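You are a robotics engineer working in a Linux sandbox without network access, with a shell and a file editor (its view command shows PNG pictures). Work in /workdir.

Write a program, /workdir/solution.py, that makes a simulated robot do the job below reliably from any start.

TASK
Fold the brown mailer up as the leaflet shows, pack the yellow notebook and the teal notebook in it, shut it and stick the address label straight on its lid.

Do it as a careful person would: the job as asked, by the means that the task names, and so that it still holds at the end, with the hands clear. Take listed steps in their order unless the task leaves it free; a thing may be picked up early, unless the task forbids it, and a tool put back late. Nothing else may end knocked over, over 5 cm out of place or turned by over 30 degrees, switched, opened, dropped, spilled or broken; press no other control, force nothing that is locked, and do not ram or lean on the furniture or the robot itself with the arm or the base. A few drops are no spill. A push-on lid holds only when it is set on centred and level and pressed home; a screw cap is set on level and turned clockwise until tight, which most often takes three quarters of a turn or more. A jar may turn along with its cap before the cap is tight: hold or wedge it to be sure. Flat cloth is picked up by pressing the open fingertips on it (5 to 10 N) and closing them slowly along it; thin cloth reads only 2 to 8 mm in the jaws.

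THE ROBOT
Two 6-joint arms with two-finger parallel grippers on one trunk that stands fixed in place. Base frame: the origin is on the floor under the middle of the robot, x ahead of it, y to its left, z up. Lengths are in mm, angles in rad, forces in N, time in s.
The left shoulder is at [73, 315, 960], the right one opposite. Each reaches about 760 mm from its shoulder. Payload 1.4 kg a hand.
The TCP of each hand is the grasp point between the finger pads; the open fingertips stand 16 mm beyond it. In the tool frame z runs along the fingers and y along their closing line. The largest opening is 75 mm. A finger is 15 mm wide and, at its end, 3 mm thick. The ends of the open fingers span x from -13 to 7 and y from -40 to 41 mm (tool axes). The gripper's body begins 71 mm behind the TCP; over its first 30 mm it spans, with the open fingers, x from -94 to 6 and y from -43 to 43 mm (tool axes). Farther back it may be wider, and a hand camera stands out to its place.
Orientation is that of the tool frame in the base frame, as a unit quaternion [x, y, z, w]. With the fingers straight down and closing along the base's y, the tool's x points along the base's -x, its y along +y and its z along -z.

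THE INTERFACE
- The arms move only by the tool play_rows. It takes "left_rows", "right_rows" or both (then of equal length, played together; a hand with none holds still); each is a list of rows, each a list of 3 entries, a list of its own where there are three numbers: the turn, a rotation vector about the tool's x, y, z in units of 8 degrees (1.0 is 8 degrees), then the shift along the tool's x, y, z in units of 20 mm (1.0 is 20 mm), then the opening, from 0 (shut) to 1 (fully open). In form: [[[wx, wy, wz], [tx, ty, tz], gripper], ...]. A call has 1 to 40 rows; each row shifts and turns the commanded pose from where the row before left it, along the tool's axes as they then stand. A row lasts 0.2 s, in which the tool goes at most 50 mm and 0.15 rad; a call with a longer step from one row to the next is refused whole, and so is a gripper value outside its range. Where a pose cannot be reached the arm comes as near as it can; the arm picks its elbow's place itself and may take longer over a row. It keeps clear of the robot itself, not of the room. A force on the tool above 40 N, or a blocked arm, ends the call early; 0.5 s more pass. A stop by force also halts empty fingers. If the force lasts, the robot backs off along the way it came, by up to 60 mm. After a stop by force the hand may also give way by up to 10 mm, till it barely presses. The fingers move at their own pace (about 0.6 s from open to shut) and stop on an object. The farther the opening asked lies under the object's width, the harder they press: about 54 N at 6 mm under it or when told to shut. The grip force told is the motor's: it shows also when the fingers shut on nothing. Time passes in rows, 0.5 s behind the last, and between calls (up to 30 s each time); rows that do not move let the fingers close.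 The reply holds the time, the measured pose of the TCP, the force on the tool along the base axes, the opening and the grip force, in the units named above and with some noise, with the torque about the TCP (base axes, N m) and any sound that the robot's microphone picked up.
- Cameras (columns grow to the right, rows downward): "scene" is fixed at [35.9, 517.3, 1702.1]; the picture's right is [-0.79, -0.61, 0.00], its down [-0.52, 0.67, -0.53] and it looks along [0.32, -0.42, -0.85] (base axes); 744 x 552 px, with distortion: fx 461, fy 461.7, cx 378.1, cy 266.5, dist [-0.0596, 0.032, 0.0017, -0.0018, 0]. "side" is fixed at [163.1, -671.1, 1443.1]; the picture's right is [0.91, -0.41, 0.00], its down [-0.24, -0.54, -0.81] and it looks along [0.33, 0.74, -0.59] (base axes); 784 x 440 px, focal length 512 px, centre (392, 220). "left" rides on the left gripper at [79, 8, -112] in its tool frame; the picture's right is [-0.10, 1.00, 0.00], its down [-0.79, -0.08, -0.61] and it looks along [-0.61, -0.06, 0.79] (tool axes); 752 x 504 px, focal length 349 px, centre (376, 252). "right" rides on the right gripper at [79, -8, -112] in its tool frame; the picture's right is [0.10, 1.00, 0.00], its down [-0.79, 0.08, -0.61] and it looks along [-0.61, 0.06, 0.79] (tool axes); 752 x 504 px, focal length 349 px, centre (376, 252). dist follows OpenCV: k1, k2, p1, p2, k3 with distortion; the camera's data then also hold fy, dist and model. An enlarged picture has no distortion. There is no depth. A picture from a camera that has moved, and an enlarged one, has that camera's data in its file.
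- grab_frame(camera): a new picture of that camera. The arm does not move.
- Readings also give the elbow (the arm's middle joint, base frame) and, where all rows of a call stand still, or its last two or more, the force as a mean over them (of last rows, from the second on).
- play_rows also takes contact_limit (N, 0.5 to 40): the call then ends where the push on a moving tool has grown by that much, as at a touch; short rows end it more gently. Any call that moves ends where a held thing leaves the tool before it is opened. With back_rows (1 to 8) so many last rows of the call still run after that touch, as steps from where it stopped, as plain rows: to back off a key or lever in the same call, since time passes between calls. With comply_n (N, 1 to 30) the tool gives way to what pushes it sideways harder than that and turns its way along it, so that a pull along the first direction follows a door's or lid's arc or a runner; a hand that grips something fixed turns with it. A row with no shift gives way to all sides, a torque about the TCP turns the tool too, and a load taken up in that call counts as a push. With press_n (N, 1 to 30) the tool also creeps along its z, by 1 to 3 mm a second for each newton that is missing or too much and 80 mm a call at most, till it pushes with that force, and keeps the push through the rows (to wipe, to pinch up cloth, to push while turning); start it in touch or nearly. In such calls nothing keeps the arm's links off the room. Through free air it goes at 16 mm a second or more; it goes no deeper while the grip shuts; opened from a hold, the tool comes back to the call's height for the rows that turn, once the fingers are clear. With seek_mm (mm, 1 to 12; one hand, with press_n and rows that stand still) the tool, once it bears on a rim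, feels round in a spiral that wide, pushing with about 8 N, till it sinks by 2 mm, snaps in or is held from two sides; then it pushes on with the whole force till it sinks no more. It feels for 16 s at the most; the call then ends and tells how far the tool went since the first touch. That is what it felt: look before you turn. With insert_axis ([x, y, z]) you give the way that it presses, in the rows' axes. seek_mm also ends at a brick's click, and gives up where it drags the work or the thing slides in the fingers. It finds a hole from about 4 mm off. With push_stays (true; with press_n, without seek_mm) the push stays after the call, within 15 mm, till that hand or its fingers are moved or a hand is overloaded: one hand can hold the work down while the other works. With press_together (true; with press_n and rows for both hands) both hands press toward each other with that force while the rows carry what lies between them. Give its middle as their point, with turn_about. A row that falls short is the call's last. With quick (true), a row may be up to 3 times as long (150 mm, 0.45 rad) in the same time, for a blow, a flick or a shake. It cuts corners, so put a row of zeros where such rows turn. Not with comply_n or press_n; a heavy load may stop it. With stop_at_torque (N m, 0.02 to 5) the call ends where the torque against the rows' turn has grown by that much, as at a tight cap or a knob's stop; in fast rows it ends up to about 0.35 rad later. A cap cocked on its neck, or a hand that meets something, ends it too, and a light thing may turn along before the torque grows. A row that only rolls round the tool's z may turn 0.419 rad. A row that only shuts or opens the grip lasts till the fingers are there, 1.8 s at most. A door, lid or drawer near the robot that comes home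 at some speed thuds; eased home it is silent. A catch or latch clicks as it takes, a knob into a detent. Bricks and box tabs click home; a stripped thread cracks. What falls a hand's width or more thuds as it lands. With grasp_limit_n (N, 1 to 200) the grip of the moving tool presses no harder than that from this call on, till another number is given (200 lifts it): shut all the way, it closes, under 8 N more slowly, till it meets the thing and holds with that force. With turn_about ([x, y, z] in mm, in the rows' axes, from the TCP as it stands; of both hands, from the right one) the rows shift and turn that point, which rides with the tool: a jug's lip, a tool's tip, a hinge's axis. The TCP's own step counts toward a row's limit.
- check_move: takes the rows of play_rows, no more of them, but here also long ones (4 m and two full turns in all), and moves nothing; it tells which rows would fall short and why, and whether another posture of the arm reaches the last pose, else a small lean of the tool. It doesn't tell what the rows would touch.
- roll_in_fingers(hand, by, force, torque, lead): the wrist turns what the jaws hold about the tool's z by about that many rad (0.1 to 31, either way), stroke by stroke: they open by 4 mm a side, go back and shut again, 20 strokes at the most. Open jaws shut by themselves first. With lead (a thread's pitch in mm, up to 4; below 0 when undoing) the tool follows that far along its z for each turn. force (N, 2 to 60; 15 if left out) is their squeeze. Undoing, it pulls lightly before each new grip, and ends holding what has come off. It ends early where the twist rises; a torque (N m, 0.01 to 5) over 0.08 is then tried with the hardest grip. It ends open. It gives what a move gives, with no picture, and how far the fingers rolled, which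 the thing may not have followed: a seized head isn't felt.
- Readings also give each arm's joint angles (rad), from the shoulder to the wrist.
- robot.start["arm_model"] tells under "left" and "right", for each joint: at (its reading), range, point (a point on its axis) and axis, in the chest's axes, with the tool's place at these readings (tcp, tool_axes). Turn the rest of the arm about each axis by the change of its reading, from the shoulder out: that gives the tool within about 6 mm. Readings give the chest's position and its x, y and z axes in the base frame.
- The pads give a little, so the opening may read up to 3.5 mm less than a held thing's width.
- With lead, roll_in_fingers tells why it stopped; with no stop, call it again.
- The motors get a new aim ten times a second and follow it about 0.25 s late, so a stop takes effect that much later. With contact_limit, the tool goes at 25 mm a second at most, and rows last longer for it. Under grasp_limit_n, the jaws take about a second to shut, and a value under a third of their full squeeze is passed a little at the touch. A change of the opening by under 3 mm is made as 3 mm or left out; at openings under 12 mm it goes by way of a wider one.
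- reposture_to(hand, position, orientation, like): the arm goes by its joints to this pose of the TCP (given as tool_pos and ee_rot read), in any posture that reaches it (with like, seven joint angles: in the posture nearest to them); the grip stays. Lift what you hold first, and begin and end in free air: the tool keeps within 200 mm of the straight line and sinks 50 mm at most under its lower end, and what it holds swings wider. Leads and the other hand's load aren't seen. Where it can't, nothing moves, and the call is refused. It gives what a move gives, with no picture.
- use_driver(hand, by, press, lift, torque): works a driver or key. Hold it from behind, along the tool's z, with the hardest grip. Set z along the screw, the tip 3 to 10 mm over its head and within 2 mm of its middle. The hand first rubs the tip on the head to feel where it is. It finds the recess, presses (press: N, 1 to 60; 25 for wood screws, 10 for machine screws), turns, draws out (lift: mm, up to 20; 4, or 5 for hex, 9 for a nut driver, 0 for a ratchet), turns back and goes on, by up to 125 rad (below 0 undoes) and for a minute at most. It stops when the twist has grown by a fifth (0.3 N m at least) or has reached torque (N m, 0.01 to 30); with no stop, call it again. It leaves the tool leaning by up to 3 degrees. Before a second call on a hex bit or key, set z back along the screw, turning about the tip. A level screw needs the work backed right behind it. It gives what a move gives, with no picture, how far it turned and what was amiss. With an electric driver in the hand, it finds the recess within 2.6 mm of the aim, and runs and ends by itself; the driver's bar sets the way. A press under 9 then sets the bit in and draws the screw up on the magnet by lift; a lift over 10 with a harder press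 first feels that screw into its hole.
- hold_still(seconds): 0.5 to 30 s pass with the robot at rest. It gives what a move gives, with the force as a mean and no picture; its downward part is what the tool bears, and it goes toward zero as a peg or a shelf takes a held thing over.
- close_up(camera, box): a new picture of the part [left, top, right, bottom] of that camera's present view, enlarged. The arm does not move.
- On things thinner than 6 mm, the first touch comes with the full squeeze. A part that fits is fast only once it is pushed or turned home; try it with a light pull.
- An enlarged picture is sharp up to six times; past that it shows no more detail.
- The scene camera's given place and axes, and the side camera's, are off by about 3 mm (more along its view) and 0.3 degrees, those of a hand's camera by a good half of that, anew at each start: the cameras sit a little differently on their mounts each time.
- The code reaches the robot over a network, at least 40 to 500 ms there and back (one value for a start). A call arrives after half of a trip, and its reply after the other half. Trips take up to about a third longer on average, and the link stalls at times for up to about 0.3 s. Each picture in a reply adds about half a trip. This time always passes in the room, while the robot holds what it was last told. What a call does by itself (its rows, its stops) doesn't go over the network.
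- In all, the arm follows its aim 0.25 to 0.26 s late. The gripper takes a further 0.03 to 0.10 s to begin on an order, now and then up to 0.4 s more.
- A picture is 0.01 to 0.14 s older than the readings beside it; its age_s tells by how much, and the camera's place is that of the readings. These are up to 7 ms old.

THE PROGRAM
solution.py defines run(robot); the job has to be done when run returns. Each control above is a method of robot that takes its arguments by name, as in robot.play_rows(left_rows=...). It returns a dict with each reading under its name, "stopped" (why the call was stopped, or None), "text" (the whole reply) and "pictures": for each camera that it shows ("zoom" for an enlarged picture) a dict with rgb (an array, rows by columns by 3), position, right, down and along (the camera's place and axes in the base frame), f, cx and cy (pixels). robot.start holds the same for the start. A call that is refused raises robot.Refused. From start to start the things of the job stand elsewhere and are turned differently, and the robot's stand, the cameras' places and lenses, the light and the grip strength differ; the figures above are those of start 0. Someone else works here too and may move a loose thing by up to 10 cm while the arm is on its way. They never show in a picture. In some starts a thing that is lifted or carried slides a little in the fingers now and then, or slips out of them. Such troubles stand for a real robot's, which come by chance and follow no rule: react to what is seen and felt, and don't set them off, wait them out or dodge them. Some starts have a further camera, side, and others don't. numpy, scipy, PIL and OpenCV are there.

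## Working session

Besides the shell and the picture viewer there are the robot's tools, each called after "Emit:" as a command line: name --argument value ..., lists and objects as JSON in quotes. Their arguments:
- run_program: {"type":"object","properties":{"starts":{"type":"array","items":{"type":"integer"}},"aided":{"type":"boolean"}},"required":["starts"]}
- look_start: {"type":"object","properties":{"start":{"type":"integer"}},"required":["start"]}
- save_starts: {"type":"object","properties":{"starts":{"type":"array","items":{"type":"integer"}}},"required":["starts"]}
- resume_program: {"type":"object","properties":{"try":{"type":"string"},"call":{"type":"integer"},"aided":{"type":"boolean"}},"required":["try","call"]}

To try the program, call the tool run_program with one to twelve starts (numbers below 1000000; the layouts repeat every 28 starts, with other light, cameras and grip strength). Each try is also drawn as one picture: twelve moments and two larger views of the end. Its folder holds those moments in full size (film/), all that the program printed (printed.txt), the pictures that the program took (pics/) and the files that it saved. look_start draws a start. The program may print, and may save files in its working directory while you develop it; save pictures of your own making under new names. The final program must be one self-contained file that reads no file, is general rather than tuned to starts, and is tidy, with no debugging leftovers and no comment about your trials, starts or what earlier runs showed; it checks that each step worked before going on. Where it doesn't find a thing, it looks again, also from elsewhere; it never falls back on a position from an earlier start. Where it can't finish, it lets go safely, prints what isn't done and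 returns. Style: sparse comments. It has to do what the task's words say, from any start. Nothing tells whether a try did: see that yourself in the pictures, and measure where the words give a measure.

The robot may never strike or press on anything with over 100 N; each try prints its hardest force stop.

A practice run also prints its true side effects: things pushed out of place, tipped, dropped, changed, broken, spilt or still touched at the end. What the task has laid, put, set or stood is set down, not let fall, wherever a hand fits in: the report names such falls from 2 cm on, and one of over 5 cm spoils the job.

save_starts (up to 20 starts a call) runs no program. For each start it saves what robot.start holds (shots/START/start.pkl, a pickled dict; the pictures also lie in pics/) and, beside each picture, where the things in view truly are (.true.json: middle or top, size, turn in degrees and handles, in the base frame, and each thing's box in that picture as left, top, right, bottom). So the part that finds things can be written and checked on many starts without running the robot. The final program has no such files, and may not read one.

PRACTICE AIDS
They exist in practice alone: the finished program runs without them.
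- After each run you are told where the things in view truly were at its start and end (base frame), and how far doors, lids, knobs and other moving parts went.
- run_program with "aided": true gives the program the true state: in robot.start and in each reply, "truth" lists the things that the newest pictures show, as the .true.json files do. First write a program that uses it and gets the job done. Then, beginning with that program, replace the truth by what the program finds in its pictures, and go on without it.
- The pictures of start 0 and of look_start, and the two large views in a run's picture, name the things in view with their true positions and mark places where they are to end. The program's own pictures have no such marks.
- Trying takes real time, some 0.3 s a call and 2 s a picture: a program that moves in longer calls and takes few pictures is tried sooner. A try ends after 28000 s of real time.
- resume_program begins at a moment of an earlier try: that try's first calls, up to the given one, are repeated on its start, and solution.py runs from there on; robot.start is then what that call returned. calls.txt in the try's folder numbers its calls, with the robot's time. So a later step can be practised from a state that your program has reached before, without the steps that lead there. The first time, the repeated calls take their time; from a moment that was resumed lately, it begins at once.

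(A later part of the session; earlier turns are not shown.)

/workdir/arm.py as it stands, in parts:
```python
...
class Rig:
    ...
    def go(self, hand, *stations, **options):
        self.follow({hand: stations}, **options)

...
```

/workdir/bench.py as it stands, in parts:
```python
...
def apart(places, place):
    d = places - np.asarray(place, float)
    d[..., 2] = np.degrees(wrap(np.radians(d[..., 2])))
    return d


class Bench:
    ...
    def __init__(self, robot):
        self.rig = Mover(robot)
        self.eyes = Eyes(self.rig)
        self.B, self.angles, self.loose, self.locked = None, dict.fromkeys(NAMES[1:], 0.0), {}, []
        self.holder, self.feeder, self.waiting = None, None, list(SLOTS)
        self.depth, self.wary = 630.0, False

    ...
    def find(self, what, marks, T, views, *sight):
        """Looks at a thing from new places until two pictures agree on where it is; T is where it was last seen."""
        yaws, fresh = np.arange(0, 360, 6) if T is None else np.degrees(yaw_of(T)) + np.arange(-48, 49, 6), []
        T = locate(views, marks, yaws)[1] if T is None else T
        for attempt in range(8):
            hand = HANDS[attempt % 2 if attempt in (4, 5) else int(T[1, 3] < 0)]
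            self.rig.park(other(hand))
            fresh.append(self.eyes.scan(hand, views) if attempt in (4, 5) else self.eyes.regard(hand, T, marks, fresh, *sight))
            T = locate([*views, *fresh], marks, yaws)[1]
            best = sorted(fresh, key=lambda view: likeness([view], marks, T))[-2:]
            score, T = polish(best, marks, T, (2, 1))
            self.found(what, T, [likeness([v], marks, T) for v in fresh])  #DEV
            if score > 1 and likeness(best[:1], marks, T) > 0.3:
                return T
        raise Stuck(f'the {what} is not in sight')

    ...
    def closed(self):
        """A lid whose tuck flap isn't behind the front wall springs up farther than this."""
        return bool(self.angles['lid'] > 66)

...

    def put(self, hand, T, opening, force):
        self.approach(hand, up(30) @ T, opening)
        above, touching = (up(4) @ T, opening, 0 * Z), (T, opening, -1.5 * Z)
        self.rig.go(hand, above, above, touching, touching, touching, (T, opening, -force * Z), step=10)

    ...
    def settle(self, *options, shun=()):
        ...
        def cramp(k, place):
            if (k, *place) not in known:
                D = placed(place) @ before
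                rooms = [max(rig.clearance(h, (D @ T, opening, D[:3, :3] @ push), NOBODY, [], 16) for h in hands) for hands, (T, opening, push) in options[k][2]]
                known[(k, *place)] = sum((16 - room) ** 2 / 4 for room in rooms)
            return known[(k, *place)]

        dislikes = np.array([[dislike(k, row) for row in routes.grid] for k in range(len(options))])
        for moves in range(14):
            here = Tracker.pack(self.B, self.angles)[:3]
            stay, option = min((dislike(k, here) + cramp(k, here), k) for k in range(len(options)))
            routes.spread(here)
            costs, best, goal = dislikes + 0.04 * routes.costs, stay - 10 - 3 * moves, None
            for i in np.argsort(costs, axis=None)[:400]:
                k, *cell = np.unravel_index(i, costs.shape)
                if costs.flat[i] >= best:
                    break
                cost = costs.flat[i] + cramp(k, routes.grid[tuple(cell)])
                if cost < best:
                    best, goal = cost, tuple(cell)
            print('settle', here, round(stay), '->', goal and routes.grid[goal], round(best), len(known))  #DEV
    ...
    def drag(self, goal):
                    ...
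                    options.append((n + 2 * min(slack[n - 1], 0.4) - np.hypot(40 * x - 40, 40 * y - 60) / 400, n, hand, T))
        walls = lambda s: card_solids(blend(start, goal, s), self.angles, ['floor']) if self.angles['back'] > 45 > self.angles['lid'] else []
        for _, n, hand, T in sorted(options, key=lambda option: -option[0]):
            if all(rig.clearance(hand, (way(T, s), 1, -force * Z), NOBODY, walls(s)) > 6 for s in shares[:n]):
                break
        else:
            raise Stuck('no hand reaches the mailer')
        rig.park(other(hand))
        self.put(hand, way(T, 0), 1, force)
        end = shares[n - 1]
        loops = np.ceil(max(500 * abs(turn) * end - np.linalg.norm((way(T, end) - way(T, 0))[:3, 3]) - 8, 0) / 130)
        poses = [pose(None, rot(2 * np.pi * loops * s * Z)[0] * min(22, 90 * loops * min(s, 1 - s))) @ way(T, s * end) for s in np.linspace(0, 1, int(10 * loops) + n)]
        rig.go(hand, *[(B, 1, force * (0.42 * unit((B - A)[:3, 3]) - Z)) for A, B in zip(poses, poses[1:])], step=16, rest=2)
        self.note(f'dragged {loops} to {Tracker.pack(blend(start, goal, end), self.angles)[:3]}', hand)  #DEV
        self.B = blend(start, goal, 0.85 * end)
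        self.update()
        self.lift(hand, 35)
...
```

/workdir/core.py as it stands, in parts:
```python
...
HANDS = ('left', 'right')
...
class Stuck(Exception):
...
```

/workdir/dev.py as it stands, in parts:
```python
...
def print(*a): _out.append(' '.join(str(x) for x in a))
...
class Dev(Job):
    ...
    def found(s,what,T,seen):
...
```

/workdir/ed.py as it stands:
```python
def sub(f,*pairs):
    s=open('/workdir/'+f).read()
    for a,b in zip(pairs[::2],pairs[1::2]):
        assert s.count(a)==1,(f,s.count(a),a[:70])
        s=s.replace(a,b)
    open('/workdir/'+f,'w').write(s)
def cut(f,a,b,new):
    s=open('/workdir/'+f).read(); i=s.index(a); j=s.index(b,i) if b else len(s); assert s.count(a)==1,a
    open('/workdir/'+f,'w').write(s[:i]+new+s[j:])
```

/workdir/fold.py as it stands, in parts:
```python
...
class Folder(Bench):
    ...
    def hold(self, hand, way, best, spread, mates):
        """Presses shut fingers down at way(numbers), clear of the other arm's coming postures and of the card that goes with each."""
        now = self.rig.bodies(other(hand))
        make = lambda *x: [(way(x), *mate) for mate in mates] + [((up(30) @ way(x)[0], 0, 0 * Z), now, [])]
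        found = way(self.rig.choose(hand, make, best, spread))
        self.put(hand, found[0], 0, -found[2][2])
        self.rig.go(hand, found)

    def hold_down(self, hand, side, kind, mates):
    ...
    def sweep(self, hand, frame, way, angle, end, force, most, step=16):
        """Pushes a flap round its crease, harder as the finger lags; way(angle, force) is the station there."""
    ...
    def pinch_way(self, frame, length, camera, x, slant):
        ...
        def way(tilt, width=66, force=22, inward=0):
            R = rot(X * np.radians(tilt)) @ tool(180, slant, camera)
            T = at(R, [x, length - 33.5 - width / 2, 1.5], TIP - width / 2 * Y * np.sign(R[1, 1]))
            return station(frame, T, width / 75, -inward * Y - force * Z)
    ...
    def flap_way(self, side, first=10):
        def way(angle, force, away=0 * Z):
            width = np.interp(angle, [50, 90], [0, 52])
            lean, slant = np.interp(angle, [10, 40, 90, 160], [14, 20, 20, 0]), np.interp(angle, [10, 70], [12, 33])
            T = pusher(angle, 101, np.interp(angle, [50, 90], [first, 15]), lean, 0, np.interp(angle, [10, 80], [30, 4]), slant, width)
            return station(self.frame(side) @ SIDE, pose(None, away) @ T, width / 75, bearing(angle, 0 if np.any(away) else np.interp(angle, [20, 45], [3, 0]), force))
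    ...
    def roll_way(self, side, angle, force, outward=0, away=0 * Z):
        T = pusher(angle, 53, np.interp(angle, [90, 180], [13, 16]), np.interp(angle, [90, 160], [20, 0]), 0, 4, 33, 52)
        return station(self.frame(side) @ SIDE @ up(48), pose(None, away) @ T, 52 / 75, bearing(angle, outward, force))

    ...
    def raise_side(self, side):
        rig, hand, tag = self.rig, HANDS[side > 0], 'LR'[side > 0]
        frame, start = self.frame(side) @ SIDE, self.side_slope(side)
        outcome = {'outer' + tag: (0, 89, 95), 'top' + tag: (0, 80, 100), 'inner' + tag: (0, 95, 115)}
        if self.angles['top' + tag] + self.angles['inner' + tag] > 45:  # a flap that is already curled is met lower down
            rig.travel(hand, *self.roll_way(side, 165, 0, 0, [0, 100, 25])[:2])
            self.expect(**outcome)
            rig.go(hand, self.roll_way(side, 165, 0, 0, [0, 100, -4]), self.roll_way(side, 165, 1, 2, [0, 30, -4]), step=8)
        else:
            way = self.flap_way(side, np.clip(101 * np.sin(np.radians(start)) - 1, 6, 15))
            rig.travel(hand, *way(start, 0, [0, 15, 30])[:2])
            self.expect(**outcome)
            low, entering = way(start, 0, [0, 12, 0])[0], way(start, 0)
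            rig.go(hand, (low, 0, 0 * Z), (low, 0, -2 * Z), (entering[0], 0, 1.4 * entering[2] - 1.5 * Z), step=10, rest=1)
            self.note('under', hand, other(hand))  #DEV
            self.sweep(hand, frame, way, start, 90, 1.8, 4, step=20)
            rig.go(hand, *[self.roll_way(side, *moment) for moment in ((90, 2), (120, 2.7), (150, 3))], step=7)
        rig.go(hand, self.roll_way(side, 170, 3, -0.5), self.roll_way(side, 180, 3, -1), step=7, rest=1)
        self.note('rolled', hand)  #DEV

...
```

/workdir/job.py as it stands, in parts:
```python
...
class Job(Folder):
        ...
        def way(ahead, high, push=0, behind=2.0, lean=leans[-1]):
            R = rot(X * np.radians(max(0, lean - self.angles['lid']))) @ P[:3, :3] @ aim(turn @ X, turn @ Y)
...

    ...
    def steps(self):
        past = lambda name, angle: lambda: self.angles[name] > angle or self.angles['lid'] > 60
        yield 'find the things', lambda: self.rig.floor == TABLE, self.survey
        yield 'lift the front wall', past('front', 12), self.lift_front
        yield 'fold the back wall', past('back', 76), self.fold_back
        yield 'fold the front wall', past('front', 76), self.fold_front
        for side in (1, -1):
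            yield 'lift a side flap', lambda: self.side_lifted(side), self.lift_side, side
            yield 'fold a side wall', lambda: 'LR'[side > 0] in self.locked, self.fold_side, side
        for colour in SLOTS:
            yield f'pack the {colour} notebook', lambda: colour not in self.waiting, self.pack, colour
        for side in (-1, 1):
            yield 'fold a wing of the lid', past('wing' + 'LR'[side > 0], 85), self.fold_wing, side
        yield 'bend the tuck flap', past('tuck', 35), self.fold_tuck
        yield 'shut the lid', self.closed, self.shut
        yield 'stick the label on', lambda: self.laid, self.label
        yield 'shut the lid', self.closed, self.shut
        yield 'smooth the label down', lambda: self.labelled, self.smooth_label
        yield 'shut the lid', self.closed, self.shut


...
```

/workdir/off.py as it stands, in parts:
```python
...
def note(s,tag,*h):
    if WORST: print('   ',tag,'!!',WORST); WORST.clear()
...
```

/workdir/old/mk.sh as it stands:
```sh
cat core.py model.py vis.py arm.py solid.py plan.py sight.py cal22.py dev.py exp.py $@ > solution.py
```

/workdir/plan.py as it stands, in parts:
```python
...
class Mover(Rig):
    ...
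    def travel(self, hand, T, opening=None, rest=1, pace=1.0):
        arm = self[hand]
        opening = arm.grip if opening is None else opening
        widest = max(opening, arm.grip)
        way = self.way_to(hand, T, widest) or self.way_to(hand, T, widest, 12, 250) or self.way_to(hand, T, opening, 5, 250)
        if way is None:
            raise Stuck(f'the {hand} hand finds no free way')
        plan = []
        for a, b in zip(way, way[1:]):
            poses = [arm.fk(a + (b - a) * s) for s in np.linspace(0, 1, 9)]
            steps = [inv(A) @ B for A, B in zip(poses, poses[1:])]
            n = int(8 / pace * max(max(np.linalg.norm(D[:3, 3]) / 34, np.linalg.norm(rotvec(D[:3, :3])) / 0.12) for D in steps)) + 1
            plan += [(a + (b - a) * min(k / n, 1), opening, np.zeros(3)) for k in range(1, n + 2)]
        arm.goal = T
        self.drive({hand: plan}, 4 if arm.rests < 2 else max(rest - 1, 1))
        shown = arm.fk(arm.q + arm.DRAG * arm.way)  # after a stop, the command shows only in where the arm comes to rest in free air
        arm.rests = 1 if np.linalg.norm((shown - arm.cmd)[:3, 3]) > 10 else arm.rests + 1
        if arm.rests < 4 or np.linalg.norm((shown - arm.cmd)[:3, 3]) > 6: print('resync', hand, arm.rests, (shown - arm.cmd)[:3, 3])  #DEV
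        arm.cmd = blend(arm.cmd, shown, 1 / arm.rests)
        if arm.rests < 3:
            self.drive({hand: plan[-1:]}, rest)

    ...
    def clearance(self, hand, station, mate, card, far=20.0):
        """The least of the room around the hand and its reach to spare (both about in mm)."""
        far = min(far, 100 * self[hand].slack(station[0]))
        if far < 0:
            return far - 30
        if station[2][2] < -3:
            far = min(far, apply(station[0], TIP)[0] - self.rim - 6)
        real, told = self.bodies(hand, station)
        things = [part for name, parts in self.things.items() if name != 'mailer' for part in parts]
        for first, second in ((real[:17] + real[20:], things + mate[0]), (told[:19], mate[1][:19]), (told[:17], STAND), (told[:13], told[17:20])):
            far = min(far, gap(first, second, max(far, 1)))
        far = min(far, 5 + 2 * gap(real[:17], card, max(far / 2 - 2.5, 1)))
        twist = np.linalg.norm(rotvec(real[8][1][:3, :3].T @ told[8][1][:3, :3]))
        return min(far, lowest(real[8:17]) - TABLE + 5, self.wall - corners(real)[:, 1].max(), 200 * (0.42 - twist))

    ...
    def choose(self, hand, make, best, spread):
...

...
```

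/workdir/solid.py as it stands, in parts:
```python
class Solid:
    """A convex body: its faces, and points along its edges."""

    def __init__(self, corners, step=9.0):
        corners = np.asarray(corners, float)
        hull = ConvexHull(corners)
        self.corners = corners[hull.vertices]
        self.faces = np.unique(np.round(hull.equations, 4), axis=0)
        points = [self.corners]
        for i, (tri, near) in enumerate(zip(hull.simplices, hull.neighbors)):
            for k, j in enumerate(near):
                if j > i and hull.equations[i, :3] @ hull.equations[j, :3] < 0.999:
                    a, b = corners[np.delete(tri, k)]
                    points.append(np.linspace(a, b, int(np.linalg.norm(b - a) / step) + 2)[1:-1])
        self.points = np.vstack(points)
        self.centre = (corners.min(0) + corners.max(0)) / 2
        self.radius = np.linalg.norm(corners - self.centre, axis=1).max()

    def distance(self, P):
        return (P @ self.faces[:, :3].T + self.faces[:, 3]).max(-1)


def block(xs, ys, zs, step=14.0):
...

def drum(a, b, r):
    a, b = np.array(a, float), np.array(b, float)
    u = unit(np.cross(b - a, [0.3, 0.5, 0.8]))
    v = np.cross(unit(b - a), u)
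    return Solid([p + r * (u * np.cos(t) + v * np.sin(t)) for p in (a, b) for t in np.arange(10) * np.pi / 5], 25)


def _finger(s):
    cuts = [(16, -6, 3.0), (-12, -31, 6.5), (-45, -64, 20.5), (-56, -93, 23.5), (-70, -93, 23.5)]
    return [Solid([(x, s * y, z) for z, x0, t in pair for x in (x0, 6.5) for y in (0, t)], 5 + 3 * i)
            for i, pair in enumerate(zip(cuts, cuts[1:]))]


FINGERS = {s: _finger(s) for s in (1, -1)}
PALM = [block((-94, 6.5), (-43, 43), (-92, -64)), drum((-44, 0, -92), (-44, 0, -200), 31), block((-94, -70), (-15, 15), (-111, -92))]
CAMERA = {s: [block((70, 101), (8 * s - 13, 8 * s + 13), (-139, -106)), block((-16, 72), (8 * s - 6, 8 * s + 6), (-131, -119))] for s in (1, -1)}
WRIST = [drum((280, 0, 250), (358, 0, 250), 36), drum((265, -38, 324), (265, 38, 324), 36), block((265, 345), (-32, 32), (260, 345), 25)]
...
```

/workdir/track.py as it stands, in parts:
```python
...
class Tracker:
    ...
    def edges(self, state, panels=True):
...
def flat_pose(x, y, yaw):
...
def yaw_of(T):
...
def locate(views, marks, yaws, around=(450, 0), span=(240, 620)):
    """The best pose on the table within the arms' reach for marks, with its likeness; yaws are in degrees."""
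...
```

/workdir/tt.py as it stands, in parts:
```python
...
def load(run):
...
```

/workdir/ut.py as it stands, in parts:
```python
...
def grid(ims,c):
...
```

```bash
cd /workdir && cat vis.py; python - <<'P'
import pickle
L=pickle.load(open('/workdir/runs/070_start27/log.pkl','rb'))
for i in range(44,48):
    n,k,r=L[i]
    print(i,n,{a:(len(b) if hasattr(b,'__len__') else b) for a,b in k.items()}, [l for l in r['text'].split('\n') if not l.startswith(('left_','chest','right_ee','right_g','right_t','right_e','right_m'))])
P
```

```text
def camera_pose(pic):
    U, _, V = np.linalg.svd(np.column_stack([pic['right'], pic['down'], pic['along']]))
    return pose(U @ V, pic['position'])


class View:
    """One picture with its camera; T is the camera's pose (right, down, along)."""

    def __init__(self, pic, gain=None):
        self.rgb = np.asarray(pic['rgb'], np.uint8)
        self.T = camera_pose(pic)
        self.f = np.array([pic['f'], pic.get('fy') or pic['f']])
        self.c = np.array([pic['cx'], pic['cy']]) - 0.5
        self.dist = pic.get('dist')
        self.h, self.w = self.rgb.shape[:2]
        self.gain = self.balance() if gain is None else gain
        r, _, b = self.colours()
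        self.warm, self.maps = r - b, {}

    def colours(self):
        return cv2.GaussianBlur(self.rgb * self.gain.astype(np.float32), (0, 0), 0.7).transpose(2, 0, 1)

    def brightness(self):
        if 'grey' not in self.maps:
            self.maps['grey'] = self.rgb @ np.float32([0.4, 0.5, 0.1])
        return self.maps['grey']

    def balance(self):
        px = self.rgb[::4, ::4].reshape(-1, 3).astype(float)
        hi, lo = px.max(1), px.min(1)
        grey = px[(hi - lo < 0.24 * hi) & (hi > 70) & (hi < 250)]
        if len(grey) < 200:
            return np.ones(3)
        grey = grey[grey[:, 1] >= np.percentile(grey[:, 1], 40)]
        return np.median(grey[:, 1:2] / grey, axis=0)

    def hide(self, parts):
        self.hidden = self.cover(parts, 4)

    def clear(self, uv):
        """Whether points of the picture show the room, and not the robot."""
        ij = np.clip(uv, 0, [self.w - 1, self.h - 1]).astype(int)
        return self.inside(uv) & (self.hidden[ij[..., 1], ij[..., 0]] == 0)

    def share(self, P):
        """How many of the points are in sight, as a share."""
        uv = self.project(P)
        return np.mean(self.inside(uv, 6) & self.clear(uv) & ((P - self.T[:3, 3]) @ self.T[:3, 2] > 60))

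    def shows(self, colour):
        """Per pixel, from 1 where the colour shows to -1 where it doesn't; 0 behind the robot."""
        if colour not in self.maps:
            r, g, b = self.colours()
            if colour == 'card':
                seen = 2.0 * ((r - b > 0.24 * r) & (r - b < 0.66 * r) & (g > 0.62 * r) & (g < 0.9 * r) & (r > 40)) - 1
            elif colour == 'teal':
                seen = ((np.minimum(g, 1.6 * b) - r) / (g + 15) - 0.15) / 0.1
            elif colour == 'yellow':
                seen = np.minimum((g - b) / (g + 15) - 0.39, 2 * (g / (r + 5) - 0.66)) / 0.07
            elif colour == 'white':
                seen = (b / (r + 5) - 0.76) / 0.18
            else:
                seen = (b / np.percentile(b[::4, ::4], 90) - 0.6) / 0.35
            self.maps[colour] = np.where(self.hidden > 0, 0, np.clip(seen, -1, 1)).astype(np.float32)
        return self.maps[colour]

    def cover(self, parts, pad):
        """Where the solids show in the picture."""
        mask = np.zeros((self.h, self.w), np.uint8)
        for solid, T in parts:
            C = apply(inv(self.T) @ T, solid.points)
            C = C[C[:, 2] > 25]
            if len(C) > 2:
                cv2.fillConvexPoly(mask, cv2.convexHull(np.int32(C[:, :2] / C[:, 2:] * self.f + self.c)), 1)
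        return cv2.dilate(mask, np.ones((2 * pad + 1, 2 * pad + 1)))

    def project(self, P, T=None):
        T = self.T if T is None else T
        C = (np.asarray(P, float) - T[:3, 3]) @ T[:3, :3]
        xy = C[..., :2] / np.maximum(C[..., 2:], 1)
        if self.dist is not None:
            k1, k2, p1, p2, k3 = self.dist
            x, y = xy[..., 0], xy[..., 1]
            r2 = x * x + y * y
            g = 1 + k1 * r2 + k2 * r2 ** 2 + k3 * r2 ** 3
            xy = np.stack([x * g + 2 * p1 * x * y + p2 * (r2 + 2 * x * x), y * g + p1 * (r2 + 2 * y * y) + 2 * p2 * x * y], -1)
        return xy * self.f + self.c

    def inside(self, uv, pad=0):
        return (uv[..., 0] >= pad) & (uv[..., 0] < self.w - 1 - pad) & (uv[..., 1] >= pad) & (uv[..., 1] < self.h - 1 - pad)


def sample(image, uv, border=0):
    uv = np.clip(uv, -1e4, 1e4).astype(np.float32)
    flat = uv.reshape(-1, uv.shape[-2], 2) if uv.ndim > 2 else uv[None]
    out = cv2.remap(np.asarray(image, np.float32), flat[..., 0], flat[..., 1], cv2.INTER_LINEAR, borderValue=(border,) * 4)
    return out.reshape(uv.shape[:-1] + image.shape[2:])


def nudge(T, d):
    """T turned by d[:3] (rad) and shifted by d[3:] (mm), both in its own axes."""
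    return T @ pose(rot(d[:3]), d[3:])


def solve(residual, x, steps, prior=None, scale=1.0, rounds=3):
    """Robust Gauss-Newton; prior is (mean, sigma). Returns the estimate and its information matrix."""
    x = np.array(x, float)
    mean, sigma = prior if prior is not None else (x.copy(), np.asarray(steps) * 1e4)
    for _ in range(rounds):
        r = residual(x)
        J = np.column_stack([(residual(x + e * s) - r) / s for e, s in zip(np.eye(len(x)), steps)])
        w = 1 / (1 + (r / scale) ** 2) ** 2 / scale ** 2
        H = J.T @ (J * w[:, None]) + np.diag(1 / np.asarray(sigma) ** 2)
        x -= np.linalg.solve(H, J.T @ (w * r) + (x - mean) / np.asarray(sigma) ** 2)
    return x, H


def _cut_edges(step=4.0):
    """Points on the cut edges of each panel, with the outward direction there."""
    out = {}
    for name, (_, _, _, poly) in PANELS.items():
        pts, nrm = [], []
        for a, b in zip(poly, np.roll(poly, -1, 0)):
            L = np.linalg.norm(b - a)
            n = np.cross((b - a) / L, Z)
            k = max(1, int(L / step))
            for p in a + (b - a) * (np.arange(k)[:, None] + 0.5) / k:
                probe = tuple((p + 0.6 * n)[:2])
                if all(cv2.pointPolygonTest(o[3][:, :2].astype(np.float32), probe, False) < 0 for o in PANELS.values()):
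                    pts.append(p)
                    nrm.append(n)
        out[name] = (np.reshape(pts, (-1, 3)), np.reshape(nrm, (-1, 3)))
    return out


CUT = _cut_edges()


def _flat_outline():
    P = np.vstack([c[0] for c in CUT.values()])
    N = np.vstack([c[1] for c in CUT.values()])
    ax, ay = np.abs(P[:, 0]), np.abs(P[:, 1])
    keep = ~((ax < 150) & (ay > 61) & (ay < 67)) & ~((ax > 198) & (np.abs(ay - 33) < 14))
    return P[keep] + 1.5 * Z, N[keep]


FLAT, FLAT_OUT = _flat_outline()


def find_edges(view, signal, uv, normal, reach, least):
    """Offsets along the normals (px) of the steepest fall of signal, and whether there is one."""
    t = np.arange(-reach - 1, reach + 1.1, 0.5 if reach < 8 else 1.0)
    line = uv[:, None] + t[None, :, None] * normal[:, None]
    v = sample(signal, line)
    fall = (v[:, :-2] - v[:, 2:]) / (t[2] - t[0])
    fall[~view.clear(line[:, 1:-1])] = 0
    i = np.argmax(fall * (1 - 0.5 * (t[1:-1] / (reach + 1)) ** 2), 1).clip(1, fall.shape[1] - 2)
    k = np.arange(len(uv))
    a, b, c = fall[k, i - 1], fall[k, i], fall[k, i + 1]
    shift = np.clip((a - c) / np.minimum(a - 2 * b + c, -1e-6) / 2, -1, 1)
    return t[1:-1][i] + shift * (t[1] - t[0]), (b > least) & (a != 0) & (c != 0)
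44 grab_frame {'camera': 5} ['taken']
45 play_rows {'right_rows': 40} ['t: 80.6', 'right_wrist_force: [2.4, -2.6, -2.8]', 'right_joint angles: [1.723, -0.271, 0.0, 2.128, 0.82, 2.217, 0.173]', "right hand out of reach, approached as far as the arm can: row 25 (row 25: the arm would meet the robot's body; short by 12.0 mm and 0.122 rad)", "right joints allow a turn about the tool's z of: [1.92, 0.0]"]
46 play_rows {'right_rows': 1} ['t: 81.4', 'right_wrist_force: [0.7, -1.0, 0.0]', 'right_joint angles: [1.723, -0.271, 0.0, 2.129, 0.82, 2.217, 0.173]', "right joints allow a turn about the tool's z of: [1.92, 0.0]"]
47 play_rows {'right_rows': 11} ['t: 84.2', 'right_wrist_force: [0.0, 1.1, 1.6]', 'right_joint angles: [0.948, -0.78, 0.0, 2.723, 0.412, 1.922, -1.204]', "right joints allow a turn about the tool's z of: [3.665, -0.698]"]
```

```bash
cd /workdir && cat track.py
```

```text
NAMES = list(PANELS)
CORNER = np.array([-215.0, -125.0])


def _chart():
    """The number of the panel at each half millimetre of the flat blank."""
    chart = np.full((840, 860), 255, np.uint8)
    for i, (*_, outline) in enumerate(PANELS.values()):
        cv2.fillPoly(chart, [np.int32((outline[:, :2] - CORNER) * 32 - 8)], i, shift=4)
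    return chart


CHART = _chart()


def charted(P, chart=CHART):
    ij = np.clip((P[..., :2] - CORNER) * 2, 0, [859, 839]).astype(int)
    return chart[ij[..., 1], ij[..., 0]]


def _rims(step=5.0):
    """Points on the cut edges and creases: panel, place, outward direction, and whether it is a crease."""
    rows = []
    for i, (parent, point, axis, outline) in enumerate(PANELS.values()):
        for a, b in zip(outline, np.roll(outline, -1, 0)):
            n, out = max(1, round(np.linalg.norm(b - a) / step)), np.cross(unit(b - a), Z)
            for p in a + (b - a) * (np.arange(n)[:, None] + 0.5) / n:
                if charted(p + out) == 255 and not (abs(p[0]) > 198 and abs(abs(p[1]) - 33) < 14):
                    rows.append([i, *p, *out, 0])
                elif parent and np.linalg.norm(np.cross(p - point, axis)) < 0.1:
                    rows += [[i, *p, *out, s] for s in (1, -1)]
    rows = np.array(rows)
    return rows[:, 0].astype(int), rows[:, 1:4], rows[:, 4:7], rows[:, 7]


def _lineage():
    """Which panels each crease carries."""
    carries = np.eye(len(NAMES), dtype=bool)
    for i, (parent, *_) in enumerate(PANELS.values()):
        if parent:
            carries[:, i] |= carries[:, NAMES.index(parent)]
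    return carries


RIM_PANEL, RIM, RIM_OUT, RIM_CREASE = _rims()
CARRIES = _lineage()
# Per point: its panel, place and direction across; in the picture its place and a millimetre across and along; half the width of its line.
Edges = collections.namedtuple('Edges', 'panel Q across uv step run half')


def stacked(B, angles):
    return np.array(list(panel_poses(B, angles).values()))


def dot(a, b):
    return np.einsum('...i,...i->...', a, b)


def first_hit(poses, eye, P):
    """How far before each point the ray from the eye meets card (mm); -inf if it meets none."""
    R = poses[:, :3, :3]
    start, ways = np.einsum('kji,kj->ki', R, eye - poses[:, :3, 3])[:, None], (P - eye) @ R
    t = -start[..., 2] / np.where(np.abs(ways[..., 2]) < 1e-6, 1e-6, ways[..., 2])
    met = (charted(start + t[..., None] * ways) == np.arange(len(R))[:, None]) & (t > 0)
    return (1 - np.where(met, t, np.inf).min(0)) * np.linalg.norm(P - eye, axis=1)


def shown_edges(view, T, poses, panels):
    """The card's edges in a view. A cut face shows as a dark line; elsewhere the card's colour ends."""
    keep = panels[RIM_PANEL]
    panel, crease, eye = RIM_PANEL[keep], RIM_CREASE[keep], T[:3, 3]
    R = poses[panel, :3, :3]
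    P, out, normal = np.einsum('nij,nj->ni', R, RIM[keep]) + poses[panel, :3, 3], np.einsum('nij,nj->ni', R, RIM_OUT[keep]), R[:, :, 2]
    along = np.cross(normal, out)
    across = np.cross(along, P - eye)
    slant = np.linalg.norm(across, axis=1) / np.linalg.norm(P - eye, axis=1)
    across *= (np.where(crease != 0, crease, np.where(dot(across, out) < 0, -1, 1)) / np.linalg.norm(across, axis=1))[:, None]
    half = 1.5 * np.where(crease != 0, 1, np.abs(dot(normal, across)))
    facing = (crease == 0) & (dot(eye - P, out) > 0)
    lined = facing & (half * view.f[0] / np.linalg.norm(P - eye, axis=1) > 1.2)
    Q = P + np.where(facing, 0, half)[:, None] * across
    near = P + np.where(crease != 0, 1.5 * across.T, 1.5 * normal.T * np.sign(dot(eye - P, normal))).T
    own, inside, beyond = first_hit(poses, eye, np.vstack([near, near - 3 * across, P + (half[:, None] + 2.5) * across])).reshape(3, -1)
    uv = view.project(Q, T)
    seen = (own < 2) & (beyond < 2) & (slant > 0.35) & (lined | (inside > -np.inf) & (beyond == -np.inf))
    seen &= view.inside(uv, 4) & view.clear(uv) & ((Q - eye) @ T[:3, 2] > 60)
    step, run = (view.project(Q + way, T) - uv for way in (across, along))
    return Edges(*(column[seen] for column in (panel, Q, across, uv, step, run, lined * half)))


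def contrasts(view, edges, reach):
    """Where each edge point shows best nearby (mm across), and with what contrast."""
    scale = np.linalg.norm(edges.step, axis=1)[:, None, None]
    t = np.linspace(-reach, reach, 2 * int(min(reach * 2, 14)) + 1)
    line, way = edges.uv[:, None] + t[:, None] * edges.step[:, None], edges.step[:, None] / scale
    half = way * np.maximum(1.1, scale * max(0.8, t[1] - t[0]))
    before = sample(view.warm, line - half)
    fall, level = (before - sample(view.warm, line + half)) * (before < 150), np.abs(before) + 25
    grey, wide, lined = view.brightness(), way * (scale * edges.half[:, None, None] + 0.7), edges.half[:, None] > 0
    darkest = lambda uv: np.min([sample(grey, uv + k * edges.run[:, None]) for k in (-2.4, 0, 2.4)], 0)
    sides = np.minimum(darkest(line - wide), darkest(line + wide))
    fall, level = np.where(lined, sides - darkest(line), fall) * view.clear(line), np.where(lined, sides + 15, level)
    k, i = np.arange(len(line)), np.argmax(fall * (1 - 0.5 * (t / reach) ** 2), 1).clip(1, len(t) - 2)
    a, b, c = fall[k, i - 1], fall[k, i], fall[k, i + 1]
    return t[i] + np.clip((a - c) / np.minimum(a - 2 * b + c, -1e-6) / 2, -1, 1) * (t[1] - t[0]), b / level[k, i]


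def rates(poses, panel, Q, across):
    """How edge points move across with the mailer's x, y and turn and with each crease (per mm or degree)."""
    points = np.array([apply(T, 0 * Z if p[1] is None else p[1]) for T, p in zip(poses, PANELS.values())])
    axes = np.array([T[:3, :3] @ (Z if p[2] is None else p[2]) for T, p in zip(poses, PANELS.values())])
    turns = dot(np.cross(axes, Q[:, None] - points), across[:, None]) * CARRIES[:, panel].T
    return np.c_[across[:, :2], np.radians(turns)]


def system(view, poses, edges):
    """The rates of edge points with the state and with the camera's turn and shift, and their noise."""
    camera = -np.c_[np.cross(edges.Q - view.T[:3, 3], edges.across), edges.across]
    return rates(poses, *edges[:3]), camera, np.hypot(0.6, 0.5 / np.linalg.norm(edges.step, axis=1))


class Tracker:
    """Fits the mailer's place and creases to the edges in some views. The state is x, y, yaw and the creases, in mm and degrees."""
    WOBBLE = np.array([0.003] * 3 + [0.8] * 3)

    def __init__(self, views, state, sigma, covered=()):
        self.views, self.mean, self.sigma, self.state = views, state.copy(), sigma, state.copy()
        self.nudges, self.spread = np.zeros((len(views), 6)), np.diag(sigma ** 2)
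        self.panels = np.array([name not in covered for name in NAMES])

    @staticmethod
    def pack(B, angles):
        return np.r_[B[:2, 3], np.degrees(yaw_of(B)), [angles[name] for name in NAMES[1:]]]

    @staticmethod
    def unpack(state):
        return flat_pose(*state[:2], np.radians(state[2])), dict(zip(NAMES[1:], state[3:]))

    def edges(self, state, panels=True):
        poses = stacked(*self.unpack(state))
        for k, view in enumerate(self.views):
            T = pose(rot(self.nudges[k, :3]) @ view.T[:3, :3], view.T[:3, 3] + self.nudges[k, 3:])
            found = shown_edges(view, T, poses, self.panels & panels)
            if len(found[0]):
                yield k, view, poses, found

    def foresee(self, view):
        """How many edge points a further view would show, and the variances of the state with it."""
        poses = stacked(*self.unpack(self.state))
        *parts, noise = system(view, poses, shown_edges(view, view.T, poses, self.panels))
        J, n = np.hstack(parts) / (3 * noise[:, None]), len(self.state)
        H = J.T @ J + np.diag(np.r_[np.zeros(n), self.WOBBLE ** -2.0])
        H[:n, :n] += np.linalg.inv(self.spread)
        return len(noise), np.diag(np.linalg.inv(H))[:n]

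    def fit(self, reaches, panels=True):
        """Leaves the covariance of the state, and per panel the edge points looked for and found."""
        n = len(self.state)
        prior = np.r_[self.sigma, np.tile(self.WOBBLE, len(self.views))] ** -2.0
        for reach in reaches:
            rows, misses, noises = [np.zeros((0, len(prior)))], [[]], [[]]
            self.sought, self.found = np.zeros((2, len(NAMES)))
            for k, view, poses, edges in self.edges(self.state, panels):
                miss, share = contrasts(view, edges, reach)
                J, ok = np.zeros((len(miss), len(prior))), share > 0.13
                J[:, :n], J[:, n + 6 * k:n + 6 * k + 6], noise = system(view, poses, edges)
                rows, misses, noises = rows + [J[ok]], misses + [miss[ok]], noises + [noise[ok]]
                self.sought += np.bincount(edges.panel, minlength=len(NAMES))
                self.found += np.bincount(edges.panel[ok & (np.abs(miss) < 1.8 * noise)], minlength=len(NAMES))
            J, miss, noise = np.vstack(rows), np.concatenate(misses), np.concatenate(noises)
            off, change = np.r_[self.state - self.mean, self.nudges.ravel()], np.zeros(len(prior))
            for width in (0.7 * reach, 0.5 * reach, 0.35 * reach, 0.35 * reach):
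                weight = 0.25 / noise ** 2 / (1 + ((miss - J @ change) / np.maximum(width, 1.5 * noise)) ** 2) ** 2
                H = J.T @ (J * weight[:, None]) + np.diag(prior)
                change = np.linalg.solve(H, J.T @ (weight * miss) - prior * off)
            self.state += change[:n]
            self.nudges += change[n:].reshape(-1, 6)
        self.spread = np.linalg.inv(H)[:n, :n]

    def agreement(self, state, panels):
        """Edge points found less those missed, plus the card-coloured area that the state explains."""
        total, poses = 0.0, stacked(*self.unpack(state))
        for _, view, _, edges in self.edges(state, panels):
            total += (np.clip(contrasts(view, edges, 2.0)[1] / 0.3, 0, 1) - 0.45).sum()
        for view in self.views:
            seen = view.shows('card')[::4, ::4]
            mask = np.zeros(seen.shape, np.uint8)
            for T, (*_, outline) in zip(poses, PANELS.values()):
                cv2.fillPoly(mask, [np.int32(np.clip(view.project(apply(T, outline)), -3000, 3000) * 4)], 1, shift=4)
            total += (mask * seen).sum() * (4 * np.linalg.norm(poses[0, :3, 3] - view.T[:3, 3]) / view.f[0]) ** 2 / 80
        return total

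    def search(self, ranges):
        """Fits the panels that have stayed, then tries each loose crease over its range."""
        loose = [i for i, name in enumerate(NAMES) if name in ranges]
        self.fit((16, 10, 6, 4, 3), ~CARRIES[loose].any(0))
        for i in loose:
            later = [j for j in loose if j > i]
            panels = CARRIES[i] & ~CARRIES[later].any(0)
            length = max(np.linalg.norm(np.cross(RIM[panels[RIM_PANEL]] - PANELS[NAMES[i]][1], PANELS[NAMES[i]][2]), axis=1))
            tries = np.tile(self.state, (int(np.radians(np.ptp(ranges[NAMES[i]])) * length / 3.5) + 2, 1))
            tries[:, i + 2] = np.linspace(*ranges[NAMES[i]], len(tries))
            self.state = max(tries, key=lambda s: self.agreement(s, panels) - 0.5 * ((s[i + 2] - self.mean[i + 2]) / self.sigma[i + 2]) ** 2)
            self.fit((4,), ~CARRIES[later].any(0))
        self.fit((6, 4, 3, 2.5, 2.5))
        return self.found.sum() / (self.sought.sum() + 20)


def plane(z, x=(-100, 1100), y=(-700, 700), mm=4.0):
    xs, ys = np.meshgrid(np.arange(*x, mm), np.arange(*y, mm))
    return np.stack([xs, ys, np.full(xs.shape, z)], -1)


def flat_pose(x, y, yaw):
    return pose(rot(Z * yaw), [x, y, TABLE + 1.5])


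def yaw_of(T):
    return np.arctan2(T[1, 0], T[0, 0])


def patch(colour, sign, xs, ys, zs):
    """Marks: points above the table at which a colour is to show (sign 1) or not to show (-1)."""
    return [(colour, sign, np.array([(x, y, z - 1.5) for x in np.atleast_1d(xs) for y in np.atleast_1d(ys) for z in np.atleast_1d(zs)], float))]


SLOTS = {'teal': np.array([0, -28, 53.5]), 'yellow': np.array([0, 28, 53.5])}


def book_marks(colour, y=0.0, edge=4):
    xs, zs, ends = np.linspace(edge - 73, 73 - edge, 13), (44, 60, 76, 92), np.array([-73 - edge, 73 + edge])
    return patch(colour, 1, xs, y, zs) + patch(colour, -1, ends, y, zs) + patch(colour, -1, xs, y, 104 + edge) + patch(colour, -1, xs, [y - 14, y + 14], 124)


def flat_book_marks(colour, z):
    xs, ys = np.linspace(-68, 68, 12), np.linspace(-38, 38, 7)
    return patch(colour, 1, xs, ys, z) + patch(colour, -1, [-79, 79], ys, z) + patch(colour, -1, xs, [-53, 53], z)


def label_marks(edge=3.0, z=75, ground='bright'):
    xs, ys, both = np.linspace(-26, 26, 14), np.linspace(-5, 38, 12), np.array([-1, 1])
    rim = patch(ground, 1, (30 - edge) * both, ys, z) + patch(ground, 1, xs, 42.5 - edge, z)
    return rim + patch(ground, -1, (30 + edge) * both, ys, z) + patch(ground, -1, xs, 42.5 + edge, z)


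FEEDER_MARKS = (label_marks(4) + patch('bright', 1, [-26, 26], np.linspace(-38, -10, 8), 75) + patch('bright', 1, np.linspace(-20, 20, 6), np.linspace(-12, 30, 6), 75)
                + patch('bright', -1, [-48, 48], np.linspace(0, 88, 8), 75) + patch('bright', -1, np.linspace(-40, 40, 6), [65, 85], 75))


def mailer_marks(angles):
    poses = stacked(np.eye(4), angles)
    inner = plane(0, (-200, 204), (-108, 276), 12).reshape(-1, 3)
    inner = inner[charted(inner) < 255]
    rim = np.flatnonzero(RIM_CREASE == 0)[::2]
    moved = lambda panel, P: np.einsum('nij,nj->ni', poses[panel, :3, :3], P) + poses[panel, :3, 3]
    return [('card', 1, moved(charted(inner), inner)), ('card', -1, moved(RIM_PANEL[rim], RIM[rim] + 10 * RIM_OUT[rim]))]


def likeness(views, marks, T):
    """How well marks at a pose match: 1 for each view in which all do."""
    total = 0.0
    for view in views:
        cover = 4 * np.sign(apply(inv(T), view.T[:3, 3])[1]) * Y  # a notebook shows the side that faces the camera
        total += sum(sign * sample(view.shows(colour), view.project(apply(T, P + cover * (colour in SLOTS)))).sum() for colour, sign, P in marks)
    return total / sum(len(P) for *_, P in marks)


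def polish(views, marks, T, steps=(4, 2, 1), lift=0.0):
    """Climbs to the best likeness by turning and shifting in the marks' plane, and out of it with lift."""
    best, moves = likeness(views, marks, T), np.diag([0.02, 1, 1, lift])
    for step in steps:
        for _ in range(8):
            tries = [T @ pose(rot(Z * d[0]), d[1:]) for d in step * np.r_[moves, -moves]]
            score, k = max((likeness(views, marks, tried), k) for k, tried in enumerate(tries))
            if score <= best:
                break
            best, T = score, tries[k]
    return best, T


def locate(views, marks, yaws, around=(450, 0), span=(240, 620)):
    """The best pose on the table within the arms' reach for marks, with its likeness; yaws are in degrees."""
    n, layers = int(max(np.hypot(*P[:, :2].T).max() for *_, P in marks) / 4) + 2, {}
    box = [(c - s - 4 * n, c + s + 4 * n + 1) for c, s in zip(around, np.broadcast_to(span, 2))]
    for colour, sign, P in marks:
        for level in np.unique(P[:, 2] // 16):
            layers.setdefault((colour, level), []).extend((*p, sign) for p in P[P[:, 2] // 16 == level])
    maps = []
    for (colour, _), rows in layers.items():
        rows = np.array(rows)
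        grid = plane(TABLE + 1.5 + rows[:, 2].mean(), *box)
        maps.append((rows, cv2.blur(sum(sample(view.shows(colour), view.project(grid)) for view in views), (2, 2), anchor=(0, 0))))
    best = (-np.inf, None)
    for yaw in np.radians(yaws):
        score = 0
        for rows, seen in maps:
            shape, ij = np.zeros((2 * n + 1, 2 * n + 1), np.float32), ((rows[:, :3] @ rot(Z * yaw).T)[:, :2] / 4 + n).astype(int)
            np.add.at(shape, (ij[:, 1], ij[:, 0]), rows[:, 3])
            score = score + cv2.matchTemplate(seen, shape, cv2.TM_CCORR)
        i, j = np.unravel_index(score.argmax(), score.shape)
        if score[i, j] > best[0]:
            best = (score[i, j], flat_pose(*grid[i + n, j + n, :2], yaw))
    return polish(views, marks, best[1])


def table_edge(views):
    """The x at which the table begins, from the views that don't show its front."""
    grid, votes = plane(TABLE, (150, 420), (-320, 320), 3), 0
    for view in views:
        seen = sample(view.shows('bright'), view.project(grid))
        steps = np.minimum(seen[:, 3:], -seen[:, :-3]).clip(0).sum(0)
        votes = votes + steps * np.where(view.T[0, 3] > grid[0, 3:, 0] - 30, 1, 0.2)
    return grid[0, np.argmax(np.convolve(votes, [1, 2, 1], 'same')), 0] + 4.5
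```

```bash
cd /workdir && cat ed.py && python - <<'P'
from ed import *
# finer sampling of the hand
sub('solid.py',"for y in (0, t)], 5 + 3 * i)\n            for i, pair in enumerate(zip(cuts, cuts[1:]))]","for y in (0, t)], 3) for pair in zip(cuts, cuts[1:])]",
"PALM = [block((-94, 6.5), (-43, 43), (-92, -64)), drum((-44, 0, -92), (-44, 0, -200), 31), block((-94, -70), (-15, 15), (-111, -92))]",
"PALM = [block((-94, 6.5), (-43, 43), (-92, -64), 3), drum((-44, 0, -92), (-44, 0, -200), 31), block((-94, -70), (-15, 15), (-111, -92), 3)]",
"(-139, -106)), block((-16, 72), (8 * s - 6, 8 * s + 6), (-131, -119))]","(-139, -106), 3), block((-16, 72), (8 * s - 6, 8 * s + 6), (-131, -119), 3)]",
"for t in np.arange(10) * np.pi / 5], 25)","for t in np.arange(10) * np.pi / 5], 12)",
'"""A convex body: its faces, and points along its edges."""','"""A convex body: its faces, and points along its edges. Card can slip between points that are over 3 mm apart."""')
sub('plan.py',"""        arm.rests = 1 if np.linalg.norm((shown - arm.cmd)[:3, 3]) > 10 else arm.rests + 1
        if arm.rests < 4 or np.linalg.norm((shown - arm.cmd)[:3, 3]) > 6: print('resync', hand, arm.rests, (shown - arm.cmd)[:3, 3])  #DEV
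""","""        off = np.linalg.norm((shown - arm.cmd)[:3, 3])
        if arm.rests < 3 or off > 6: print('resync', hand, arm.rests, (shown - arm.cmd)[:3, 3])  #DEV
        if off > 16 and arm.rests > 2:
            arm.rests = 0
            raise Stuck(f'the {hand} hand has met something on its way')
        arm.rests = 1 if off > 10 else arm.rests + 1
""","200 * (0.42 - twist)","200 * (0.4 - twist)")
sub('track.py',"def locate(views, marks, yaws, around=(450, 0), span=(240, 620)):","def locate(views, marks, yaws, around=(450, 0), span=(240, 620), wrong=()):",
"yaws are in degrees.\"\"\"","yaws are in degrees. Wrong places are left out.\"\"\"",
"""    best = (-np.inf, None)
""","""    best, grid = (-np.inf, None), grid[n:-n, n:-n, :2]
    ruled_out = sum(1e6 * (np.linalg.norm(grid - place, axis=-1) < 50) for place in wrong)
""","        score = 0\n","        score = -ruled_out\n","flat_pose(*grid[i + n, j + n, :2], yaw)","flat_pose(*grid[i, j], yaw)")
cut('track.py',"def flat_book_marks","def label_marks","")
sub('bench.py',"yaws, fresh = np.arange(0, 360, 6) if T is None else np.degrees(yaw_of(T)) + np.arange(-48, 49, 6), []","yaws, fresh, wrong = np.arange(0, 360, 6) if T is None else np.degrees(yaw_of(T)) + np.arange(-48, 49, 6), [], []",
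"for attempt in range(8):\n            hand = HANDS[attempt % 2 if","for attempt in range(10):\n            hand = HANDS[attempt % 2 if",
"T = locate([*views, *fresh], marks, yaws)[1]\n","T = locate([*views, *fresh], marks, yaws, wrong=wrong)[1]\n",
"""                return T
        raise Stuck(f'the {what}""","""                return T
            if attempt % 2 and score < 0.9 and len(views):
                wrong.append(T[:2, 3])
                T = locate([*views, *fresh], marks, yaws, wrong=wrong)[1]
        raise Stuck(f'the {what}""",
"return bool(self.angles['lid'] > 66)","return bool(self.angles['lid'] > 66) and len(self.locked) == 2",
"""    def put(self, hand, T, opening, force):""","""    def put(self, hand, T, opening, push):""",
"(T, opening, -force * Z), step=10)","(T, opening, push), step=10)",
"self.put(hand, way(T, 0), 1, force)","self.put(hand, way(T, 0), 1, -force * Z)",
"self.depth, self.wary = 630.0, False","self.depth, self.wary, self.settled = 630.0, False, None",
"""        for moves in range(14):
""","""        inertia, self.settled = 10 * (self.settled == options[0][:2]), options[0][:2]
        for moves in range(14):
""","stay - 10 - 3 * moves, None","stay - 10 - (3 * moves or inertia), None")
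sub('fold.py',"""        found = way(self.rig.choose(hand, make, best, spread))
        self.put(hand, found[0], 0, -found[2][2])
        self.rig.go(hand, found)
""","""        self.put(hand, *way(self.rig.choose(hand, make, best, spread)))
""",
"[x, length - 33.5 - width / 2, 1.5]","[x, length - 66.5, 1.5]",
"np.interp(angle, [50, 90], [first, 15])","np.interp(angle, [50, 90], [first, 29])",
"np.interp(angle, [90, 180], [13, 16])","np.interp(angle, [90, 150, 180], [30, 32, 16])",
"""            rig.go(hand, *[self.roll_way(side, *moment) for moment in ((90, 2), (120, 2.7), (150, 3))], step=7)
""","""            rig.go(hand, *[self.roll_way(side, *moment) for moment in ((90, 3), (115, 4.2), (135, 5.5, 1), (150, 6, 1))], step=7, rest=2)
            self.note('broken', hand)  #DEV
""",
"rig.go(hand, self.roll_way(side, 170, 3, -0.5), self.roll_way(side, 180, 3, -1), step=7, rest=1)","rig.go(hand, self.roll_way(side, 170, 4, -1), self.roll_way(side, 180, 3, -1), step=7, rest=1)",
"self.sweep(hand, frame, way, start, 90, 1.8, 4, step=20)","self.sweep(hand, frame, way, start, 90, 1.8, 4.5, step=20)")
sub('job.py',"past = lambda name, angle: lambda: self.angles[name] > angle or self.angles['lid'] > 60","past = lambda name, angle: lambda: self.angles[name] > angle or self.closed()")
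P
grep -n "def straighten" -A 20 fold.py | head -3; cat st.py; cat mk.py; cat dryall.sh dsum.sh
```

```text
def sub(f,*pairs):
    s=open('/workdir/'+f).read()
    for a,b in zip(pairs[::2],pairs[1::2]):
        assert s.count(a)==1,(f,s.count(a),a[:70])
        s=s.replace(a,b)
    open('/workdir/'+f,'w').write(s)
def cut(f,a,b,new):
    s=open('/workdir/'+f).read(); i=s.index(a); j=s.index(b,i) if b else len(s); assert s.count(a)==1,a
    open('/workdir/'+f,'w').write(s[:i]+new+s[j:])
298:    def straighten(self, side):
299-        """Pushes the long walls upright, so that their ears don't stand in the way of the side wall."""
300-        rig, hand, now = self.rig, HANDS[side > 0], self.angles
Dev.HELP=False
"""mk.py steps.py [run# [start] ck#]  -> solution.py"""
import sys,glob,base64
SRC='core model vis arm solid plan track sight bench fold job'.split()
def source(steps,ck=None):
    st=base64.b64encode(open(ck,'rb').read()).decode() if ck else ''
    return ''.join(open(f'/workdir/{f}.py').read() for f in SRC+['dev'])+open(steps).read()+f'\nSTATE={st!r}\n'
def find(args):
    if not args: return None
    run=f'runs/{int(args[0]):03d}_'+(f'start{args[1]}' if len(args)>2 else '*')
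    return glob.glob(f'{run}/ck_{args[-1]}_*.pkl')[0]
if __name__=='__main__':
    ck=find(sys.argv[2:]); open('solution.py','w').write(source(sys.argv[1],ck))
    if ck: print('try',ck.split('/')[1],'call',ck[:-4].split('_')[-1])
cd /workdir
(TB=1 Q=1 python off.py "$1" $3 > /tmp/d0.txt 2>&1 &
TB=1 Q=1 python off.py "$2" $3 > /tmp/d1.txt 2>&1 ; wait)
cat /tmp/d0.txt /tmp/d1.txt | grep -v '^== .* 0 #' | grep -v -- '-> None' | sed -E "s/'(left|right) table': -1\.[0-9],? ?//; s/'(left|right) slack': -?[0-9]\.[0-9],? ?//g" | grep -v '!! {}' | cut -c1-${1:-230}
```

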